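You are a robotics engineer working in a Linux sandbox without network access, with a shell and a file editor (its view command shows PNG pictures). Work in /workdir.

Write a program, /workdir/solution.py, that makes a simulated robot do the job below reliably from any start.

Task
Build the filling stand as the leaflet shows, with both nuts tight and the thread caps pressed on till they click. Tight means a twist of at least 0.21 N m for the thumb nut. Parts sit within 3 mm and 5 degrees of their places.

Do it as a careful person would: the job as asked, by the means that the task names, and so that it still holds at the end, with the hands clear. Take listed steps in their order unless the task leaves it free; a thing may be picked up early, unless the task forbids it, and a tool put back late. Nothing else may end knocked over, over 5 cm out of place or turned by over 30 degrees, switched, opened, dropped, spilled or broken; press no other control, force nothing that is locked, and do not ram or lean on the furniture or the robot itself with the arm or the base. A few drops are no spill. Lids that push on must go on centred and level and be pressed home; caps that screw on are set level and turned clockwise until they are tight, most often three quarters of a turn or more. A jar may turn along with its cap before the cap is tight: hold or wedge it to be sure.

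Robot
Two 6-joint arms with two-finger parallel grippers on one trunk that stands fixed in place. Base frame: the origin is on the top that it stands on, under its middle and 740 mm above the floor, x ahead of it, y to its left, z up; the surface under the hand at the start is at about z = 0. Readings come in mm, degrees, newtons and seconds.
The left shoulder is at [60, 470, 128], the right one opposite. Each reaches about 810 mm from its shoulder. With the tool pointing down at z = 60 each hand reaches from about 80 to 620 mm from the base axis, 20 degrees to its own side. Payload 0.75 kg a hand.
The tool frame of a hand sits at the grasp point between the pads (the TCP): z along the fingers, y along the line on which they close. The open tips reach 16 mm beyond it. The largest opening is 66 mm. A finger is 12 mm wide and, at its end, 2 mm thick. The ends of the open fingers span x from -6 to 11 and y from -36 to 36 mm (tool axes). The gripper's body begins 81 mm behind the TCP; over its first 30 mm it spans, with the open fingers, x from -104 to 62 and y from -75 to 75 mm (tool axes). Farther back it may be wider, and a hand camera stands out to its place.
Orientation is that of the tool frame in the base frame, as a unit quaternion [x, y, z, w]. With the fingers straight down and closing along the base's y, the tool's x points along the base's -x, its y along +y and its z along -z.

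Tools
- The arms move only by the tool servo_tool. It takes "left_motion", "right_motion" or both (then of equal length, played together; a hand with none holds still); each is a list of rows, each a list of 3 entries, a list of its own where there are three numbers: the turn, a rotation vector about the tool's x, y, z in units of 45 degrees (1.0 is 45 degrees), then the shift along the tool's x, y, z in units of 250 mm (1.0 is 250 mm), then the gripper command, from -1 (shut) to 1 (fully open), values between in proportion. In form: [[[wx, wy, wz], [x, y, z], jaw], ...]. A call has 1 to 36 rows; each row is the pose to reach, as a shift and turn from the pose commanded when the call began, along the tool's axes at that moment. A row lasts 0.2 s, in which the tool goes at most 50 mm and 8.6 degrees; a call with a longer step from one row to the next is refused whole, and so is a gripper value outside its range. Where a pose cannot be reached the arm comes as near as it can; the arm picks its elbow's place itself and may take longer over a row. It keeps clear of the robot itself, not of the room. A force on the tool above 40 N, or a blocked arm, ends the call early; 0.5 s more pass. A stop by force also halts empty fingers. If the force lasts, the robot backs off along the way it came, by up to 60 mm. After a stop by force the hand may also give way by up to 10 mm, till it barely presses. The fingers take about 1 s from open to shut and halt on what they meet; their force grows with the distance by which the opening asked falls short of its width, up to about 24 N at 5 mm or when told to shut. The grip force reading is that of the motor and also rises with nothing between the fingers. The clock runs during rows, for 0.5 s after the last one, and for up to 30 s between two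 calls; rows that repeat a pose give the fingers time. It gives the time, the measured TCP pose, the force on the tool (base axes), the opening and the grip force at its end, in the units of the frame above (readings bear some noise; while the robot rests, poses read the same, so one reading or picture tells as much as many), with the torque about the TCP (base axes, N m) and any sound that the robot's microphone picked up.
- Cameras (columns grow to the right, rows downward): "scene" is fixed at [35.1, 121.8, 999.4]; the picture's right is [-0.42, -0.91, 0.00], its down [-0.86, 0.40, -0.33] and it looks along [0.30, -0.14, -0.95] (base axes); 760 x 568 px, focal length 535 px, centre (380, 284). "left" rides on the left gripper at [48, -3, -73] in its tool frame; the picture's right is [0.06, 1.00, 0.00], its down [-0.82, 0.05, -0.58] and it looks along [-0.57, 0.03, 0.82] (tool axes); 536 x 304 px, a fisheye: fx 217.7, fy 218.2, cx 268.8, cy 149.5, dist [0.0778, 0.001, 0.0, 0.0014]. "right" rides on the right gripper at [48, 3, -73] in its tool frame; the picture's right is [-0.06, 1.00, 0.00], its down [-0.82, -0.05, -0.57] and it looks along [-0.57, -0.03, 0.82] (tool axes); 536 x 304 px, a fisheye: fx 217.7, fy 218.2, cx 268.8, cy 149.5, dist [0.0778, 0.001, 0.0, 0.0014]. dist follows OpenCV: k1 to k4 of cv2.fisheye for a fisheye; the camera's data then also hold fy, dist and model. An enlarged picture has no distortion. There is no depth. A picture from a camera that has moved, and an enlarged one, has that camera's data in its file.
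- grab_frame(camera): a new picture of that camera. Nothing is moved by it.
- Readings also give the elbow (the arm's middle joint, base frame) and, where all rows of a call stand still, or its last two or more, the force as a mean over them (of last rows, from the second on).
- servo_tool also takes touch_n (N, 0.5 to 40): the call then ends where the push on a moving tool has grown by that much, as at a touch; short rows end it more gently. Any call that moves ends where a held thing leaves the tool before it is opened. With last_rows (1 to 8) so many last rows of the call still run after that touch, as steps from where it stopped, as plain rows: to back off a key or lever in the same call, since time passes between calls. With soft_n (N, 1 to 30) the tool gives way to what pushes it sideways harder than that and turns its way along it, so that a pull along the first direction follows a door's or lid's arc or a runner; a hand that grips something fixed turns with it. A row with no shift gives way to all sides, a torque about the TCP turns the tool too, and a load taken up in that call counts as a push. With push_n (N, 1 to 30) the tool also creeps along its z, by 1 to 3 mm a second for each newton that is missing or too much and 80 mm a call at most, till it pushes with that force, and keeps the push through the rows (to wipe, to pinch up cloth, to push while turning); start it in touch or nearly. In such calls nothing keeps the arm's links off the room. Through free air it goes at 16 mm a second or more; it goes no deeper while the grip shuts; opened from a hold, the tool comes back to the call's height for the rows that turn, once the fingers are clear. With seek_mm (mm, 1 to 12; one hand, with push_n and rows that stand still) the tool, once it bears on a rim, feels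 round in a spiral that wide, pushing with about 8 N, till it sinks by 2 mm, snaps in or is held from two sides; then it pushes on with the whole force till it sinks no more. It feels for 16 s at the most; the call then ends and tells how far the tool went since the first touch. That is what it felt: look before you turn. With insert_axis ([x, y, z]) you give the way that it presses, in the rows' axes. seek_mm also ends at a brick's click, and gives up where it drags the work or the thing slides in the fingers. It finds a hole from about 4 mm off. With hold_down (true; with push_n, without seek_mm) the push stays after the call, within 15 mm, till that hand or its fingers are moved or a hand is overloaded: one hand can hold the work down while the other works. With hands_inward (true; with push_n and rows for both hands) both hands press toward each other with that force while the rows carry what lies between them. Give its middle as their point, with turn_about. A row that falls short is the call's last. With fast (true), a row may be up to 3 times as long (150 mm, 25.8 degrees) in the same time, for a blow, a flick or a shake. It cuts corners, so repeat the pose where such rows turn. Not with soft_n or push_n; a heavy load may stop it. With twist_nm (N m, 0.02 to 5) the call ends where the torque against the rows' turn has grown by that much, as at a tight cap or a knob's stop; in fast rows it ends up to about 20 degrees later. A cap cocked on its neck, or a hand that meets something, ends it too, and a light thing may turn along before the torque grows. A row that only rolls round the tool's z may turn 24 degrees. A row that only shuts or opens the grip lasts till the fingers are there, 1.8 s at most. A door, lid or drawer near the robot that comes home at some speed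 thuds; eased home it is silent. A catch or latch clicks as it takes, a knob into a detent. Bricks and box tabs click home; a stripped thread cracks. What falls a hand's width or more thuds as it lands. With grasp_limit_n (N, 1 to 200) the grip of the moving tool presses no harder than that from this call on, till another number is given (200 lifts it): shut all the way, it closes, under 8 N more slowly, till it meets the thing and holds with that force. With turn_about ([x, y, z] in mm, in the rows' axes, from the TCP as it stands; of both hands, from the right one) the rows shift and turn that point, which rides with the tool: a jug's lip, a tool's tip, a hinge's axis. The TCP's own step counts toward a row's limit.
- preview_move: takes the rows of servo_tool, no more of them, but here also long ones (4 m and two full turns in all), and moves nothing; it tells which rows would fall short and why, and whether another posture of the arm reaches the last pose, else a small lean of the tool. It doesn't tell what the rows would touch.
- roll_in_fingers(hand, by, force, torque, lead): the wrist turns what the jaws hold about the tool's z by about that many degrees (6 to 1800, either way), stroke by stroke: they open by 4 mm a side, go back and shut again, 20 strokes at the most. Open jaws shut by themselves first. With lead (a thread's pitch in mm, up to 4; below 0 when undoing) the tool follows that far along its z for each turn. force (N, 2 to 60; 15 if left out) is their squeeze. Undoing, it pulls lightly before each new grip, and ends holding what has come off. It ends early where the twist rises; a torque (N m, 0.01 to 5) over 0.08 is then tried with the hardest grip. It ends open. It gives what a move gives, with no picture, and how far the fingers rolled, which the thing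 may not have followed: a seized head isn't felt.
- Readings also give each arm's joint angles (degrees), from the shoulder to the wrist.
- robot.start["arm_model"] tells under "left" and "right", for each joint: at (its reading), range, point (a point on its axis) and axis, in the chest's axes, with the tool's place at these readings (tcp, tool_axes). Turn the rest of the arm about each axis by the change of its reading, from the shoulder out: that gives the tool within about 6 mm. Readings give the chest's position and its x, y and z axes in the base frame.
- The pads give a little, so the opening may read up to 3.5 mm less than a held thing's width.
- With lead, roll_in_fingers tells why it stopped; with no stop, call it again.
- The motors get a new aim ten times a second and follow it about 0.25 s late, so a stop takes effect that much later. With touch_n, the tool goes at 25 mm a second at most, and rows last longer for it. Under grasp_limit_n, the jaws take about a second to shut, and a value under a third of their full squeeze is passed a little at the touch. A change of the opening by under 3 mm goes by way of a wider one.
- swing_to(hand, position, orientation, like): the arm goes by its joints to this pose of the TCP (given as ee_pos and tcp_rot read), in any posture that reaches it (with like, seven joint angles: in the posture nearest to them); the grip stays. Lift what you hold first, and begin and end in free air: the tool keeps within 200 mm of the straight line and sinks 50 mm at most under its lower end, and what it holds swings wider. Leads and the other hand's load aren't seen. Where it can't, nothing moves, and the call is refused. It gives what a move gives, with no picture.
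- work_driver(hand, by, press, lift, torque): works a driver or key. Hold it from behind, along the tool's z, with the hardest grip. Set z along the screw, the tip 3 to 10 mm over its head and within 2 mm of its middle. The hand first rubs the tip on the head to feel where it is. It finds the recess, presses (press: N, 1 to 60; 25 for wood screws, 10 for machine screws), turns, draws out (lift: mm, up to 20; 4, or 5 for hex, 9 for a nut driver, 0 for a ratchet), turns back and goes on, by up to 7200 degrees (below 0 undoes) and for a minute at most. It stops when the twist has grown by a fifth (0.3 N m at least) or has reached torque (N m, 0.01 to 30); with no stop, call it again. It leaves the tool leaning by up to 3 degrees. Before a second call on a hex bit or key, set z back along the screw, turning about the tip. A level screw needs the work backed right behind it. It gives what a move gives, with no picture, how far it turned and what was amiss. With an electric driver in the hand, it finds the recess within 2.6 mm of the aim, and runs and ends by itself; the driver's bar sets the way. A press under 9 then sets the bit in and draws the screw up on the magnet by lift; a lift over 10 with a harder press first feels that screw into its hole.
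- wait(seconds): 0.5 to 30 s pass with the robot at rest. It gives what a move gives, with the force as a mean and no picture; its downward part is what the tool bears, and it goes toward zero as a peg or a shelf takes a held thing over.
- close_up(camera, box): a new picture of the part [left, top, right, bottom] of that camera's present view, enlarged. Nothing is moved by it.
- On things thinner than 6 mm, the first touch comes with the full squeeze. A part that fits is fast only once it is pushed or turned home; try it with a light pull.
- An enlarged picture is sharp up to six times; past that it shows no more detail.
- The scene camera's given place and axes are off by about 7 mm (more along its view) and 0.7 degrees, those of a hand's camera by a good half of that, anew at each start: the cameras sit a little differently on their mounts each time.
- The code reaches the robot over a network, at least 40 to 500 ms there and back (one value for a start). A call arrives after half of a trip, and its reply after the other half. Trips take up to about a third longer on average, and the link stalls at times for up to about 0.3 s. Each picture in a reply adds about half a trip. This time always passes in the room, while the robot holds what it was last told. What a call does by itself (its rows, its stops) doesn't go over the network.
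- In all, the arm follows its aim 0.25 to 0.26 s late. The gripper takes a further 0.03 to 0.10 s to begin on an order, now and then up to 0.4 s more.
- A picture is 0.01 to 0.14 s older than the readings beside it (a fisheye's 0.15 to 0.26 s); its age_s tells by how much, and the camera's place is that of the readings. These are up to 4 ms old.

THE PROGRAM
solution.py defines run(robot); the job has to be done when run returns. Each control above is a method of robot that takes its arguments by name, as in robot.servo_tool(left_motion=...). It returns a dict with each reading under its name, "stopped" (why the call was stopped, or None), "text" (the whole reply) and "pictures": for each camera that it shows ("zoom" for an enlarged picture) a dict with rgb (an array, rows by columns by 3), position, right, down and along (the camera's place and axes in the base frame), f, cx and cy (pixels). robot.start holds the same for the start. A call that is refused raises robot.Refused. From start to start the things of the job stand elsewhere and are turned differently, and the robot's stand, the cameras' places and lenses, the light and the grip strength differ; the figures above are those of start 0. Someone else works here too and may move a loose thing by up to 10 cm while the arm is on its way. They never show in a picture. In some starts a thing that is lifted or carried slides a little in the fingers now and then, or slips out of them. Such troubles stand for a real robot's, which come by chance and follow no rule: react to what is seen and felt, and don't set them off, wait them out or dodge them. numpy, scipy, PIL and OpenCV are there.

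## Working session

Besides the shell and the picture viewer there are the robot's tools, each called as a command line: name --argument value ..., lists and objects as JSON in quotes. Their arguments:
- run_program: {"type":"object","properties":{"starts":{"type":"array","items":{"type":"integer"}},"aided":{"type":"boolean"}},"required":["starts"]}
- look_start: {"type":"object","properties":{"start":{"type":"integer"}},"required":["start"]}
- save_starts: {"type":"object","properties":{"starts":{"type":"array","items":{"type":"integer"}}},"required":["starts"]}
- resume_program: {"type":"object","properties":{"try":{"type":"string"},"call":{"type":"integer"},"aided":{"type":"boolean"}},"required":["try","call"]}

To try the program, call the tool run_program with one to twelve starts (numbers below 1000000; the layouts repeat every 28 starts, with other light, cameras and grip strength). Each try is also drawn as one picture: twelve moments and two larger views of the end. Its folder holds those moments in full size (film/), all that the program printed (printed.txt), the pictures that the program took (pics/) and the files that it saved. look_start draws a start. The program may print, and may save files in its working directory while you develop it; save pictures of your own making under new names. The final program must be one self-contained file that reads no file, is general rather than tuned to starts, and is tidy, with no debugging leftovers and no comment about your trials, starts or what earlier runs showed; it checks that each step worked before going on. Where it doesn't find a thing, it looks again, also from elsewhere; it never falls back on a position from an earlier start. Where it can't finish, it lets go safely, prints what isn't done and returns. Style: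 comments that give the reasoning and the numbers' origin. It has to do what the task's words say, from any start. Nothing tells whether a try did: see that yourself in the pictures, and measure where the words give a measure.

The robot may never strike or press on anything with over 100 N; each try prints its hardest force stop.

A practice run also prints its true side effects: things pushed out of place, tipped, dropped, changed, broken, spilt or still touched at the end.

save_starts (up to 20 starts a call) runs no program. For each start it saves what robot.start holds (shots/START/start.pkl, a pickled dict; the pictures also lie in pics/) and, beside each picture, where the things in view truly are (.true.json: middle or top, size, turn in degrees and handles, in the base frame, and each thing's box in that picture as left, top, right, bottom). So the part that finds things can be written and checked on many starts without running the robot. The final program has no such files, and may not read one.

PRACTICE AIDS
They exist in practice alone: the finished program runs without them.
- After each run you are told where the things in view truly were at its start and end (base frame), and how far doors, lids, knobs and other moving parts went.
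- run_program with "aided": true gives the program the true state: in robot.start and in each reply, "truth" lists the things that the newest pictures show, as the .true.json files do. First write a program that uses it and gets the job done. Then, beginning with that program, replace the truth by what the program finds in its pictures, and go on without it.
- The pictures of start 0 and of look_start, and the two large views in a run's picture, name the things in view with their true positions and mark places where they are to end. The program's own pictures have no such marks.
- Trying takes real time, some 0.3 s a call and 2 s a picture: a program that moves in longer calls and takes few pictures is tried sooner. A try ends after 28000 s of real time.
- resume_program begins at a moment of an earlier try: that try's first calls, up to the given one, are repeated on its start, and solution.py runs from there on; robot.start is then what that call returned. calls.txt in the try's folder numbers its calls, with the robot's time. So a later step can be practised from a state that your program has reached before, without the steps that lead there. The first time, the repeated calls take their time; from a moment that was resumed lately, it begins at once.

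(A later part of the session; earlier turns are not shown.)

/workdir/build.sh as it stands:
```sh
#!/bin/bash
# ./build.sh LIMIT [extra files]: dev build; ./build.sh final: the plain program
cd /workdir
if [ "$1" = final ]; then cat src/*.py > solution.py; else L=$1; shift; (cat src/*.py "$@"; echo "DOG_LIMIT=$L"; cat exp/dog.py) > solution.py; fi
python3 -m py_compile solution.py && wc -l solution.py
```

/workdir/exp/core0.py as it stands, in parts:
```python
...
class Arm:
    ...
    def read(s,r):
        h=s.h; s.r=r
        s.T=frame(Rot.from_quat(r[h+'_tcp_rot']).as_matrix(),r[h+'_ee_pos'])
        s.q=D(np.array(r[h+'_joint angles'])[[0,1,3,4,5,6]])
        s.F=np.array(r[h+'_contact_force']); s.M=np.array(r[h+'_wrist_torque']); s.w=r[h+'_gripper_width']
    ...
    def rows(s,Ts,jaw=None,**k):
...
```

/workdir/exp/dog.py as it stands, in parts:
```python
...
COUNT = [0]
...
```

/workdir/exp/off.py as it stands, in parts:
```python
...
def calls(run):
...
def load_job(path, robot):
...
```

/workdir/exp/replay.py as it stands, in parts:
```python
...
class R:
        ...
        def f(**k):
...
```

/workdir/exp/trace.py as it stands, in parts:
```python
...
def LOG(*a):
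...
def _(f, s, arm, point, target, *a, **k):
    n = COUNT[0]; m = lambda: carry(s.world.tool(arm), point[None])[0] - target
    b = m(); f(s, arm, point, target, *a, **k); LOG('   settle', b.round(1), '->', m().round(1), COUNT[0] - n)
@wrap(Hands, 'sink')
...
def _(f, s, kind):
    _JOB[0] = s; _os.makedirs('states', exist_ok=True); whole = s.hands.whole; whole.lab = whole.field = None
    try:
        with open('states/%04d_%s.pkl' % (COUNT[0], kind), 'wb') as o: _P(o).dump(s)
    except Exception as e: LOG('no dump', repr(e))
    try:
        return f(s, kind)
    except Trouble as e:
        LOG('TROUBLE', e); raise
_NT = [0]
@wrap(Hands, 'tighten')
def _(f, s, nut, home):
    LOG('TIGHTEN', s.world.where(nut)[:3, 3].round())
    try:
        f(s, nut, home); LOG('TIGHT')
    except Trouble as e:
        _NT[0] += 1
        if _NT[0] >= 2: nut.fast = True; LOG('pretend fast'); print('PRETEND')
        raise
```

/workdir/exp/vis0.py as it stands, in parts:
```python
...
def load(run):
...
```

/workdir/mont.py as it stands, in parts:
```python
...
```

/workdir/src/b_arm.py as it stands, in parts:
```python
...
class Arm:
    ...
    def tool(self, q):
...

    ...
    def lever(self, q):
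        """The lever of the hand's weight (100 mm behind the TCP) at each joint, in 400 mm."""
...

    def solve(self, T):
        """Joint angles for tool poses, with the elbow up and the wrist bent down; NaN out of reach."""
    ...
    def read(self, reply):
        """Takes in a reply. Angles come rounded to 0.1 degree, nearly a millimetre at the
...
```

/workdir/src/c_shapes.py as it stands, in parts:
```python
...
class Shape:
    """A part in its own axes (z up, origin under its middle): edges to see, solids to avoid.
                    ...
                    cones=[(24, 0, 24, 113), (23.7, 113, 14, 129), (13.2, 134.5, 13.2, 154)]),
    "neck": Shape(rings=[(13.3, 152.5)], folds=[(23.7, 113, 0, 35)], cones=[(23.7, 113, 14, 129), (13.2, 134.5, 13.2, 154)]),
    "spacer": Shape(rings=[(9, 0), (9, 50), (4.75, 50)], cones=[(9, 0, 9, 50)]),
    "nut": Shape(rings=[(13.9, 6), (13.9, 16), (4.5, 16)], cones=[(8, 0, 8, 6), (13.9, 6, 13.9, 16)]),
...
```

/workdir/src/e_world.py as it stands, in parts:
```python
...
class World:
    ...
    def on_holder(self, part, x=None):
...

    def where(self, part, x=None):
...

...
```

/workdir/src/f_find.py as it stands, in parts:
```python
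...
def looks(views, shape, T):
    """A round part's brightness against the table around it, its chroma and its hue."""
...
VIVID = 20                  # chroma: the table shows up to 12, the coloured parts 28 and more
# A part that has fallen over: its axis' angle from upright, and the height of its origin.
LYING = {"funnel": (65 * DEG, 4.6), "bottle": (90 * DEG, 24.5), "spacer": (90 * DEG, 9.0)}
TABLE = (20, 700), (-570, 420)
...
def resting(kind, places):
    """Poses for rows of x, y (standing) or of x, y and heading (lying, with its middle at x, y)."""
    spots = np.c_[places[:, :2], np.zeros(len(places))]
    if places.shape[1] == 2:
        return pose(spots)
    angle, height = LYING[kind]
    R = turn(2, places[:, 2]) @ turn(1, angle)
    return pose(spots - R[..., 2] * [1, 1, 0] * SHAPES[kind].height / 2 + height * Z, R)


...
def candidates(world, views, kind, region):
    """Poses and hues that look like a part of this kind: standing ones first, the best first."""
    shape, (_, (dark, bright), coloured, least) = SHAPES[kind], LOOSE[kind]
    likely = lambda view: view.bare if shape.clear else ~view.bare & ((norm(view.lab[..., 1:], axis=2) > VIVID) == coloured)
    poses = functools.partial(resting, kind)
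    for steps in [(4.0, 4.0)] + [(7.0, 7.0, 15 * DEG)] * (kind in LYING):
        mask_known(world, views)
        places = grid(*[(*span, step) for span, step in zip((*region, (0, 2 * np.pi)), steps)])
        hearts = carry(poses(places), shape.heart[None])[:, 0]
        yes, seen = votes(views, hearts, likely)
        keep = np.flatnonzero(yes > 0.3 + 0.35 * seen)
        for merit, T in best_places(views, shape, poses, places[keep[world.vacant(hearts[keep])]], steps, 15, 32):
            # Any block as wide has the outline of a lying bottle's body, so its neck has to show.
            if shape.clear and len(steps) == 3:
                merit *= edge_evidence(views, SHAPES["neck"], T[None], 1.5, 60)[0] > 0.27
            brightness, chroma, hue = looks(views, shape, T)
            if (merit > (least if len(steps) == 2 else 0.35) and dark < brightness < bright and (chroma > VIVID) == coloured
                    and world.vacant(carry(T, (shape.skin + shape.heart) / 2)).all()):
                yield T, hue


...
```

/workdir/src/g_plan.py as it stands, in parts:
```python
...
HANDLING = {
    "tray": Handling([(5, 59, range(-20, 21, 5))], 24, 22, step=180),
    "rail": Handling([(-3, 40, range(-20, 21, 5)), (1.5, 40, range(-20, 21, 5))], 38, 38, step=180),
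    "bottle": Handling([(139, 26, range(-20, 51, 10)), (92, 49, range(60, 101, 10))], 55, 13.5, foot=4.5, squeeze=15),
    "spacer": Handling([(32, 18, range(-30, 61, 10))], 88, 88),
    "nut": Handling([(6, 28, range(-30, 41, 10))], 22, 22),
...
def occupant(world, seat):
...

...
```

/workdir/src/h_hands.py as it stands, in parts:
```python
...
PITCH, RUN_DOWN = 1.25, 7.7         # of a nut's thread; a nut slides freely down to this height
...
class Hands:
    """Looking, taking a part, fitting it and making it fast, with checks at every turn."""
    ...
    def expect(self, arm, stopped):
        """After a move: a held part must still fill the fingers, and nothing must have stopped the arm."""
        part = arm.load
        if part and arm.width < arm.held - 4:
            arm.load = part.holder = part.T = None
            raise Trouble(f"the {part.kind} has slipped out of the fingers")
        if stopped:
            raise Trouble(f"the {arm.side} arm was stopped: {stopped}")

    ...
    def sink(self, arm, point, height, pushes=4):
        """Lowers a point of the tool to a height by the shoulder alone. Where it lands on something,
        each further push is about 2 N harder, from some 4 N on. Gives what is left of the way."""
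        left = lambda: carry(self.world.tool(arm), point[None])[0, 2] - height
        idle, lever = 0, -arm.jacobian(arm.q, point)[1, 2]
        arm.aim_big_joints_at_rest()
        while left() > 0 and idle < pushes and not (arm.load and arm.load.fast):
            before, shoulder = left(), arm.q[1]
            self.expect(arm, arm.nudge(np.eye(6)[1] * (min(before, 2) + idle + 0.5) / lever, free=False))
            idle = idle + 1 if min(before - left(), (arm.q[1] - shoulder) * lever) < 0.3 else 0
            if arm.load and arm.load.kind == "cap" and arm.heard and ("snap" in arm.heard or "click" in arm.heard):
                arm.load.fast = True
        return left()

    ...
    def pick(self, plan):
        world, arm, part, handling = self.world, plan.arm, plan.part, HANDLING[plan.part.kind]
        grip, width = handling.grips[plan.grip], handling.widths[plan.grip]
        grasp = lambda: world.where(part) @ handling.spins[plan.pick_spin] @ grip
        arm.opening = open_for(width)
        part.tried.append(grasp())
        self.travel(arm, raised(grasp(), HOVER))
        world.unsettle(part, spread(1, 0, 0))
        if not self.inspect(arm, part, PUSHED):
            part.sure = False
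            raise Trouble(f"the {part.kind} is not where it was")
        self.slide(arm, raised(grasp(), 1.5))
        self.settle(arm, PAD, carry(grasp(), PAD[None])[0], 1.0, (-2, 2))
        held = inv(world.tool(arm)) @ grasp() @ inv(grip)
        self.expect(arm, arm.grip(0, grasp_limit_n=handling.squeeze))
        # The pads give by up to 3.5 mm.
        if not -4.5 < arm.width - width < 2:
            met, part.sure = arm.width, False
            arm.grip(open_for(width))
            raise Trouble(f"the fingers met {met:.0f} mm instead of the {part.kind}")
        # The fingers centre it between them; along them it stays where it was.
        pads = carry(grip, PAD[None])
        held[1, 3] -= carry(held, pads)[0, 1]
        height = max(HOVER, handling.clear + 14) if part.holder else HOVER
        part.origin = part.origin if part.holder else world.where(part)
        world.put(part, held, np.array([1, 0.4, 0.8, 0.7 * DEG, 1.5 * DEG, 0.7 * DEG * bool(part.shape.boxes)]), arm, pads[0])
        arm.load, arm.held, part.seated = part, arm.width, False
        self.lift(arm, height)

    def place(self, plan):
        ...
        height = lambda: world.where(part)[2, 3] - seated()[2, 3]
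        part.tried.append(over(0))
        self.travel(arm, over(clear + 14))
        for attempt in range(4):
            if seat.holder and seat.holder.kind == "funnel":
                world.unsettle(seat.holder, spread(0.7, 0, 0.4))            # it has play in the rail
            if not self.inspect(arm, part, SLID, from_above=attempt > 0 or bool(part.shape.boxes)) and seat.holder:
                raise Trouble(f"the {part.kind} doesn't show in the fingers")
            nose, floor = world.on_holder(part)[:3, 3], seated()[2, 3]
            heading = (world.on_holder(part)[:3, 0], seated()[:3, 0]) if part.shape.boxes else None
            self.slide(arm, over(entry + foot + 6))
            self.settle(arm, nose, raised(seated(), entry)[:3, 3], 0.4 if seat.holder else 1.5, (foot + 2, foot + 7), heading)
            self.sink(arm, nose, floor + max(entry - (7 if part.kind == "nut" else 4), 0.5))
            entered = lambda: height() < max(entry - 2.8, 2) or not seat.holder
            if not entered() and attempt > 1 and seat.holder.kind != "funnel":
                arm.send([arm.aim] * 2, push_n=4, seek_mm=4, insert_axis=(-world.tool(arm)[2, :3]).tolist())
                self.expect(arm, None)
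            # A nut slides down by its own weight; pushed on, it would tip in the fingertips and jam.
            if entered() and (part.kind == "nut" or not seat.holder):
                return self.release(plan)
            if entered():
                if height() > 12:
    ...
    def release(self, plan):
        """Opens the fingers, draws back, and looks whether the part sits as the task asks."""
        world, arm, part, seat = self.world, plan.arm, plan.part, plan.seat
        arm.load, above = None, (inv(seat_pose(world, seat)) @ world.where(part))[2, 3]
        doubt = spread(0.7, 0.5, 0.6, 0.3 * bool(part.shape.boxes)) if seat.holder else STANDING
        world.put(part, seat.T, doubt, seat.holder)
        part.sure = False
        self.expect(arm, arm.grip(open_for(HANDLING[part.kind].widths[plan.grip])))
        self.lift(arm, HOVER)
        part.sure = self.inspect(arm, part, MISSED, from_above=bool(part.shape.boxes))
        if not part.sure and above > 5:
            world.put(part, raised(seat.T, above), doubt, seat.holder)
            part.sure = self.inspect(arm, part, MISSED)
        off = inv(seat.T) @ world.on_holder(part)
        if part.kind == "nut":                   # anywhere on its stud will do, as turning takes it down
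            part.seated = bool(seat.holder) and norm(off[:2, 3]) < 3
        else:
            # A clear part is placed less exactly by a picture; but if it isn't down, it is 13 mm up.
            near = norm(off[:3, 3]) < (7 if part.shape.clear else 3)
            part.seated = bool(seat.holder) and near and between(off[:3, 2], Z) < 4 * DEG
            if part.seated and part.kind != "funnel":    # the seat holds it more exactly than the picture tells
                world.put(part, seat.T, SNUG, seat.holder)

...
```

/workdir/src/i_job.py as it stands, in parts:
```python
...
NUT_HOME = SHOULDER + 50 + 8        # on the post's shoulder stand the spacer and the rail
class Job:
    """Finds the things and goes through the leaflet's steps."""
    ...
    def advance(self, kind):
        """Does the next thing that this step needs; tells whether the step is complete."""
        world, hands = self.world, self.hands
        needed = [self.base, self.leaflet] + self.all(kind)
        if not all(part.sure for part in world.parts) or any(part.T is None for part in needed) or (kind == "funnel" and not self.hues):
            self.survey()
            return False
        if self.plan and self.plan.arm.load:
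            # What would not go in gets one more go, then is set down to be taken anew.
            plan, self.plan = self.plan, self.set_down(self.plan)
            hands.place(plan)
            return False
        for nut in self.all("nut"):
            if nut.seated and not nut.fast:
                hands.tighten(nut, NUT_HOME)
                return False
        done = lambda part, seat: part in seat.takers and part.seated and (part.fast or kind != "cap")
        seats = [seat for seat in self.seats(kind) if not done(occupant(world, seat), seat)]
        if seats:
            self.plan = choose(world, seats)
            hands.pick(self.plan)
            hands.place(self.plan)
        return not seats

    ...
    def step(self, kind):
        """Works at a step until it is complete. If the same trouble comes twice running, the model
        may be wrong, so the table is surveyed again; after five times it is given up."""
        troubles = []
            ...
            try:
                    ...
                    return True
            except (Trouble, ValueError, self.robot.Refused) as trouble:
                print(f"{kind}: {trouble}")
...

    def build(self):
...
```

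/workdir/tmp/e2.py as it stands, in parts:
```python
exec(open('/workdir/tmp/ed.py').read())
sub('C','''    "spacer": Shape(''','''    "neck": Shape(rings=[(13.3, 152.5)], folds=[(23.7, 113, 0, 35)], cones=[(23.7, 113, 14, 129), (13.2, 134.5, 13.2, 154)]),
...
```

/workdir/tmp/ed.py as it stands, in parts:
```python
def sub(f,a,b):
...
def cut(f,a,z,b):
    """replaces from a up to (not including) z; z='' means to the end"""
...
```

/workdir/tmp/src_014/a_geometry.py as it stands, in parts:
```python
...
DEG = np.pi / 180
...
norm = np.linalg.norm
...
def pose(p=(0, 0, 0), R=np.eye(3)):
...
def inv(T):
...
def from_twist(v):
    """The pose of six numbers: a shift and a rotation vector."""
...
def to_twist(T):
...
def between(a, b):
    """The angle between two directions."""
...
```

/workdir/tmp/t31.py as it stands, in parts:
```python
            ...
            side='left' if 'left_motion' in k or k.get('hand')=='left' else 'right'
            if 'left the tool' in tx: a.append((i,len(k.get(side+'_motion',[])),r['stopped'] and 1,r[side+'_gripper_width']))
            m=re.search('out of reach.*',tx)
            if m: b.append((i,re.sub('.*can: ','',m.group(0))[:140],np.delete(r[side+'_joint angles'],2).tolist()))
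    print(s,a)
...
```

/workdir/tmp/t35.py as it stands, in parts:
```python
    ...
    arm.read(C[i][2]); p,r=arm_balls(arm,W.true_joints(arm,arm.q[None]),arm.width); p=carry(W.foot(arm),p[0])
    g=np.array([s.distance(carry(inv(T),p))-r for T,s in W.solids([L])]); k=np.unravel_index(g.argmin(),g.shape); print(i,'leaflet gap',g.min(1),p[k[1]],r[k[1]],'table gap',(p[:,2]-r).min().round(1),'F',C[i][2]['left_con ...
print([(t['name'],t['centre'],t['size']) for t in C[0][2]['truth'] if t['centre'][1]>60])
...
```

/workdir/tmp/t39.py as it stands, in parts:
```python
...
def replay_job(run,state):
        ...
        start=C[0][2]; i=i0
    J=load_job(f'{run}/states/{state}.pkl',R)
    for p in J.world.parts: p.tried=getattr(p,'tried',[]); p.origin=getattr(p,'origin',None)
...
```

```bash
cd /workdir; export OMP_NUM_THREADS=1; cat > tmp/e3.py <<'E'
exec(open('/workdir/tmp/ed.py').read())
cut('C','''    "neck": Shape(''','''    "spacer": Shape(''','')
cut('F','''            # Any block as wide''','''            brightness, chroma, hue = looks(''','')
sub('F','''# A part that has fallen over: its axis' angle from upright, and the height of its origin.
LYING = {"funnel": (65 * DEG, 4.6), "bottle": (90 * DEG, 24.5), "spacer": (90 * DEG, 9.0)}''',
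'''# A part that has fallen over: its axis' angle from upright, the height of its origin, and the least
# evidence. Any block as wide passes for a clear bottle's body, and reaches 0.4 with that.
LYING = {"funnel": (65 * DEG, 4.6, 0.35), "bottle": (90 * DEG, 24.0, 0.54), "spacer": (90 * DEG, 9.0, 0.35)}''')
sub('F','''    angle, height = LYING[kind]''','''    angle, height, _ = LYING[kind]''')
sub('F','''(least if len(steps) == 2 else 0.35)''','''(least if len(steps) == 2 else LYING[kind][2])''')
sub('T','''    except Trouble as e:
        LOG('TROUBLE', e); raise
''','''    except Trouble as e:
        LOG('TROUBLE', e); raise
    except Exception as e:
        LOG('EXC', _tb.format_exc()); raise
''')
sub('T','''        if _NT[0] >= 2:''','''        if _NT[0] >= 3:''')
sub('T','''    b = m(); f(s, arm, point, target, *a, **k); LOG('   settle', b.round(1), '->', m().round(1), COUNT[0] - n)''','''    b = m()
    try: f(s, arm, point, target, *a, **k)
    finally: LOG('   settle', b.round(1), '->', m().round(1), COUNT[0] - n)''')
E
python3 tmp/e3.py; ./build.sh 3000 exp/trace.py; python3 exp/replay.py runs/014_start0 2>&1 | tail -3; cat /tmp/rp/crash.txt; cut -c1-140 /tmp/rp/trace.txt | tail -22; cat tmp/t13.py
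```

```text
1936 solution.py
tray: the right hand does not get to where it should
real 26 s, cpu 28 s, 70 calls, 321 MB
diverged or ended at 70: close_up
  40 SURVEY 22 missing [] cpu 25 [ 53. 136.  32.] []
  40 PICK tray [412. -93.  -0.] right cost 2.4 lean 10 to [ 302. -112.   14.]
  43    fit tray loose hand t80 moved [ 0.5  0.1 -0.  -0.   0.   0. ]
  45    settle [-1.7 -1.2 -0.7] -> [ 0.1  0.  -0.3] 1
  46    grip 58.5
  49    fit tray held hand t75 b91 moved [ 0.3  0.5 -0.2  0.3 -0.3  0.2]
  50    fit tray held scene t88 b71 moved [-0.9 -1.1 -1.5 -1.9  1.9 -0.4]
  67    settle [ 0.2 -0.4  6.8] -> [ -0.   -1.4 -21.9] 16
  67 TROUBLE the right hand does not get to where it should
exec(open('/workdir/exp/off.py').read())
for s in sys.argv[1:]:
  C,W,V=survey('runs/008_start'+s,20); restore(W,f'tmp/w{s}.pkl'); W.clutter=Clutter(W,V)
  for a in W.arms: a.q=W.posture(a,pose([230,530*a.out,330],pointing_down(10*DEG*a.out)))
  of=lambda k:[p for p in W.parts if p.kind==k]; base,tray,rail=W.parts[:3]
  byhue=lambda k:[sorted(of(k),key=lambda p:p.hue)[i] for i in(1,2,0)]
  steps=[[Seat(base,pose(PLATE*Z),[tray])],[Seat(tray,pose([x,0,4]),of('bottle')) for x in POCKETS],[Seat(base,pose([x,0,SHOULDER]),of('spacer')) for x in POSTS],[Seat(base,pose((SHOULDER+50)*Z),[rail])]]
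  steps+=[[Seat(base,pose([x,0,z]),of(k)) for x in POSTS] for k,z in(('nut',199),('cap',211.5))]
  steps+=[[Seat(rail,pose([x,0,-23]),[b]) for b,x in zip(byhue('funnel'),POCKETS)],[Seat(f,pose(58*Z),of('strainer')) for f in of('funnel')],[Seat(f,pose(71.5*Z),[b]) for b,f in zip(byhue('lid'),byhue('funnel'))]]
  o=[]; t0=time.process_time()
  for seats in steps:
   for n in range(8):
    op=[x for x in seats if occupant(W,x) not in x.takers]
    if not op: break
    try: plan=choose(W,op)
    except Trouble as e: o.append('FAIL '+op[0].takers[0].kind); break
    part,seat=plan.part,plan.seat; h=HANDLING[part.kind]; a=plan.arm; q0=a.q; g=h.grips[plan.grip]
    tag='%s%s %s%.0f/%.0f'%(part.kind[:3],'' if seat.holder and part in seat.takers else '*',a.side[0],plan.cost,between(-g[:3,2],Z)/DEG)
    try:
        a.opening=a.width=open_for(h.widths[plan.grip])
        a.q=route(W,a,W.posture(a,raised(W.where(part)@h.spins[plan.pick_spin]@g,HOVER)))[-1]
        W.put(part,inv(g),STANDING,a); a.load=part; a.opening=0; a.width=h.widths[plan.grip]
        r=route(W,a,W.posture(a,raised(seat_pose(W,seat)@h.spins[plan.place_spin]@g,h.clear+14)))
    except Trouble as e: tag+=' NOWAY'
    if plan.cost>float(os.environ.get("C",4.5)) or 'NO' in tag: o.append(tag)
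    a.q=q0; a.load=None
    W.put(part,seat.T,STANDING,seat.holder); part.seated=seat.holder is not None
    if part.kind=='nut':
        arm,le,f0,f1=plan_strokes(W,part); o.append('[%s %.0f/%.0f]'%(arm.side[0],(f1-f0)/DEG,le/DEG)); part.T=pose(seat.T[:3,3]-7.5*Z)
  print(s,', '.join(o),'cpu %.0f'%(time.process_time()-t0),flush=True)cat: /tmp/rp/crash.txt: No such file or directory
```

```bash
cd /workdir; export OMP_NUM_THREADS=1; cat > exp/mock.py <<'E'
# kinematic smoke test of the whole job from a surveyed state: RUN STATE
exec(open('/workdir/exp/off.py').read())
LOG=lambda *a:None
class Mock:
    class Refused(Exception): pass
    def __init__(s,st): s.start=st; s.n=0; s.turned=0
    def attach(s,J): s.J=J; s.st={a.side:dict(T=a.tool(a.aim),q=a.q,w=a.width) for a in J.arms}; s.tw=.05; s.heard=None
    def reply(s):
        r=dict(stopped=None,text='',heard=s.heard); s.n+=1
        for a in s.J.arms:
            d=s.st[a.side]; q=d['q'].copy(); T=a.tool(q); q[[0,3,5]]*=-a.out
            r.update({a.side+'_joint angles':np.insert(q/DEG,2,0),a.side+'_ee_pos':T[:3,3],a.side+'_tcp_rot':Rotation.from_matrix(T[:3,:3]).as_quat(),a.side+'_gripper_width':d['w'],a.side+'_wrist_torque':-s.tw*T[:3,2]})
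        return r
    def swing_to(s,hand,position,orientation,like): s.st[hand]['T']=pose(position,Rotation.from_quat(orientation).as_matrix()); return s.reply()
    def servo_tool(s,**k):
        a=[a for a in s.J.arms if a.side+'_motion' in k][0]; d=s.st[a.side]; rows=k[a.side+'_motion']; assert 0<len(rows)<=36; json.dumps(k)
        Ts=[d['T']]+[d['T']@from_twist(np.r_[np.array(x[1])*250,np.array(x[0])*45*DEG]) for x in rows]
        for A,B in zip(Ts,Ts[1:]):
            t=to_twist(inv(A)@B)
            if norm(t[:3])>50 or norm(t[3:])>(24 if norm(t[3:5])<.2*DEG else 8.6)*DEG: print('   long row',t[:3].round(),(t[3:]/DEG).round(1)); raise s.Refused('long row')
        d['T']=Ts[-1]; aim=a.solve(Ts[-1]); q5=d['q'][5]; d['q']=aim-a.trail[:,2]*a.lever(aim-a.trail[:,2]*a.lever(aim)); w=(rows[-1][2]+1)*33
        d['w']=w if w>1 else HANDLING['nut'].widths[0] if s.nut else HANDLING[s.J.plan.part.kind].widths[s.J.plan.grip]
        s.heard='snap' if a.load and a.load.kind=='cap' and a.load.holder is a and s.J.world.where(a.load)[2,3]<212 else None; s.tw=.05
        if s.nut and w<1:
            s.nut.T[2,3]-=(d['q'][5]-q5)*PITCH/2/np.pi; s.tw=.05+max(NUT_HOME-s.nut.T[2,3],0)/PITCH*360*.018; s.log.append(round(s.tw,2))
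        return s.reply()
    nut=None
run,state=sys.argv[1:3]; C=calls(run); M=Mock(C[0][2]); J=load_job(f'{run}/states/{state}.pkl',M); M.attach(J)
for p in J.world.parts: p.tried=[]; p.origin=None
FAIL=os.environ.get('FAIL')
Hands.inspect=lambda s,arm,part,*a,**k: not(part.kind==FAIL and part.holder is arm)
def _sv(s):
    for p in s.world.parts: p.sure=True
Job.survey=_sv
_t=Hands.tighten
def tg(s,nut,home):
    M.nut=nut; M.log=[]; n=M.n
    try: _t(s,nut,home)
    finally: M.nut=None; print('tighten',M.n-n,M.log[-8:])
Hands.tighten=tg
if len(sys.argv)>3: exec(sys.argv[3])
J.build(); print(M.n,'calls',[a.load for a in J.arms])
E
time python3 exp/mock.py runs/014_start2 0040_tray 2>&1 | tail -20; ls runs/014_start2/states | head -3; FAIL=bottle python3 exp/mock.py runs/014_start0 0040_tray 2>&1 | tail -8
```

```text
Traceback (most recent call last):
  File "/workdir/exp/mock.py", line 28, in <module>
    run,state=sys.argv[1:3]; C=calls(run); M=Mock(C[0][2]); J=load_job(f'{run}/states/{state}.pkl',M); M.attach(J)
                                                              ~~~~~~~~^^^^^^^^^^^^^^^^^^^^^^^^^^^^^^^
  File "<string>", line 67, in load_job
FileNotFoundError: [Errno 2] No such file or directory: 'runs/014_start2/states/0040_tray.pkl'
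0004_tray.pkl
0041_tray.pkl
0065_bottle.pkl
bottle: the bottle doesn't show in the fingers
bottle: the bottle doesn't show in the fingers
bottle: the bottle doesn't show in the fingers
bottle: the bottle doesn't show in the fingers
bottle: the bottle doesn't show in the fingers
Not done: bottle, spacer, rail, nut, cap, funnel, strainer, lid
66 calls [None, None]
real	0m1.348s
user	0m1.208s
sys	0m0.102s
```

```bash
cd /workdir; export OMP_NUM_THREADS=1; for a in "2 0041" "6 $(ls runs/014_start6/states | sed -n 2p | cut -c1-4)" "3 $(ls runs/014_start3/states | sed -n 2p | cut -c1-4)"; do set -- $a; python3 exp/mock.py runs/014_start$1 $2_tray 2>&1 | tail -12; done; ls tmp/w*.pkl; C=8 python3 tmp/t13.py 0 1 4 7 8 11 15
```

```text
tighten 98 [0.05, 0.05, 0.05, np.float64(0.05), np.float64(0.29), np.float64(0.35), np.float64(0.39), np.float64(0.42)]
tighten 95 [0.05, 0.05, 0.05, np.float64(0.05), np.float64(0.29), np.float64(0.35), np.float64(0.39), np.float64(0.42)]
The filling stand is built.
539 calls [None, None]
tighten 96 [0.05, 0.05, 0.05, np.float64(0.05), np.float64(0.29), np.float64(0.35), np.float64(0.39), np.float64(0.42)]
tighten 95 [0.05, 0.05, 0.05, np.float64(0.05), np.float64(0.29), np.float64(0.35), np.float64(0.39), np.float64(0.42)]
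The filling stand is built.
542 calls [None, None]
    while steps and self.step(steps[0]):
                    ~~~~~~~~~^^^^^^^^^^
  File "/workdir/src/i_job.py", line 188, in step
    if self.advance(kind):
       ~~~~~~~~~~~~^^^^^^
  File "/workdir/src/i_job.py", line 156, in advance
    self.plan = choose(world, seats)
                ~~~~~~^^^^^^^^^^^^^^
  File "/workdir/src/g_plan.py", line 207, in choose
    raise Trouble(f"no hand finds a way to bring a {parts[0].kind} to its place")
                                                    ~~~~~^^^
IndexError: list index out of range
tmp/w0.pkl
tmp/w1.pkl
tmp/w11.pkl
tmp/w12.pkl
tmp/w15.pkl
tmp/w18.pkl
tmp/w2.pkl
tmp/w3.pkl
tmp/w4.pkl
tmp/w6.pkl
tmp/w7.pkl
tmp/w8.pkl
0 rai r15/5, [l 290/0], [r 290/0] cpu 17
1 rai r12/5, [r 290/0], [r 290/0], fun l9/60 cpu 18
4 [l 290/0], [r 290/0] cpu 12
7 rai r11/10, [r 290/2], [r 290/0] cpu 19
8 [l 290/1], [r 290/0], fun l17/70 cpu 17
11 rai r11/10, [l 290/0], [r 290/0], lid r9/50 cpu 13
15 bot* r20/90, rai r17/5, [l 290/0], [r 290/0], fun l17/80 cpu 15
```

```bash
cd /workdir; export OMP_NUM_THREADS=1; cat > tmp/e4.py <<'E'
exec(open('/workdir/tmp/ed.py').read())
sub('H','''            if arm.load and arm.load.kind == "cap" and arm.heard and ("snap" in arm.heard or "click" in arm.heard):
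                arm.load.fast = True
''','')
sub('H','''        part = arm.load
        if part and arm.width''','''        part = arm.load
        if part and part.kind == "cap" and arm.heard and ("snap" in arm.heard or "click" in arm.heard):
            part.fast = True
        elif part and arm.width''')
sub('H','''            part.seated = bool(seat.holder) and near and between(off[:3, 2], Z) < 4 * DEG
''','''            part.seated = bool(seat.holder) and (part.fast if part.kind == "cap" else near and between(off[:3, 2], Z) < 4 * DEG)
''')
sub('H','''        arm.load, arm.held, part.seated = part, arm.width, False''','''        arm.load, arm.held, part.seated, part.fast = part, arm.width, False, False''')
sub('I','''        done = lambda part, seat: part in seat.takers and part.seated and (part.fast or kind != "cap")
        seats = [seat for seat in self.seats(kind) if not done(occupant(world, seat), seat)]
''','''        seats = [seat for seat in self.seats(kind) if not any(p.seated and p is occupant(world, seat) for p in seat.takers)]
''')
sub('G','''f"no hand finds a way to bring a {parts[0].kind} to its place"''','''f"no hand finds a way to bring a {seats[0].takers[0].kind} to its place"''')
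sub('I','''(Trouble, ValueError, self.robot.Refused)''','''(Trouble, ValueError, IndexError, self.robot.Refused)''')
E
python3 tmp/e4.py; sed -i 's/where(a.load)\[2,3\]<212/where(a.load)[2,3]<s.J.world.where(s.J.base)[2,3]+211/' exp/mock.py; python3 exp/mock.py runs/014_start3 $(ls runs/014_start3/states | sed -n 2p | cut -c1-4)_tray 2>&1 | tail -4 | cut -c1-100; ./build.sh 3300 exp/trace.py
```

```text
cap: the cap does not go in
cap: the cap does not go in
Not done: cap, funnel, strainer, lid
474 calls [None, None]
1935 solution.py
```

```bash
cd /workdir; export OMP_NUM_THREADS=1; python3 exp/mock.py runs/014_start3 $(ls runs/014_start3/states | sed -n 2p | cut -c1-4)_tray "
_s=Hands.sink
def sk(s,arm,point,h,*a):
    r=_s(s,arm,point,h,*a)
    if arm.load.kind=='cap': print('sink',round(h,1),round(r,1),arm.load.fast,s.world.where(J.base)[2,3].round(1))
    return r
Hands.sink=sk" 2>&1 | head -12 | cut -c1-100
```

```text
tighten 99 [0.05, 0.05, 0.05, np.float64(0.05), np.float64(0.29), np.float64(0.35), np.float64(0.39)
tighten 95 [0.05, 0.05, 0.05, np.float64(0.05), np.float64(0.29), np.float64(0.35), np.float64(0.39)
sink 217.6 9.7 True 0.3
sink 217.6 9.7 True 0.3
sink 217.6 9.7 True 0.3
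sink 217.6 9.7 True 0.3
cap: the cap does not go in
sink 217.6 9.7 True 0.3
sink 217.6 9.7 True 0.3
sink 217.6 9.7 True 0.3
sink 217.6 9.7 True 0.3
cap: the cap does not go in
```

```bash
cd /workdir; export OMP_NUM_THREADS=1; cat > tmp/e5.py <<'E'
exec(open('/workdir/tmp/ed.py').read())
sub('H','''        arm.load, arm.held, part.seated, part.fast = part, arm.width, False, False''','''        arm.load, arm.held, part.seated = part, arm.width, False''')
sub('H','''            nose, floor = world.on_holder(part)[:3, 3], seated()[2, 3]
''','''            nose, floor, part.fast = world.on_holder(part)[:3, 3], seated()[2, 3], False
''')
sub('H','''entered = lambda: height() < max(entry - 2.8, 2) or not seat.holder''','''entered = lambda: height() < max(entry - 2.8, 2) or part.fast or not seat.holder''')
E
python3 tmp/e5.py; python3 exp/mock.py runs/014_start3 $(ls runs/014_start3/states | sed -n 2p | cut -c1-4)_tray 2>&1 | tail -2 | cut -c1-100; ./build.sh 3300 exp/trace.py; rm -rf runs/01[0-2]_start*/fits
```

```text
The filling stand is built.
587 calls [None, None]
1935 solution.py
```

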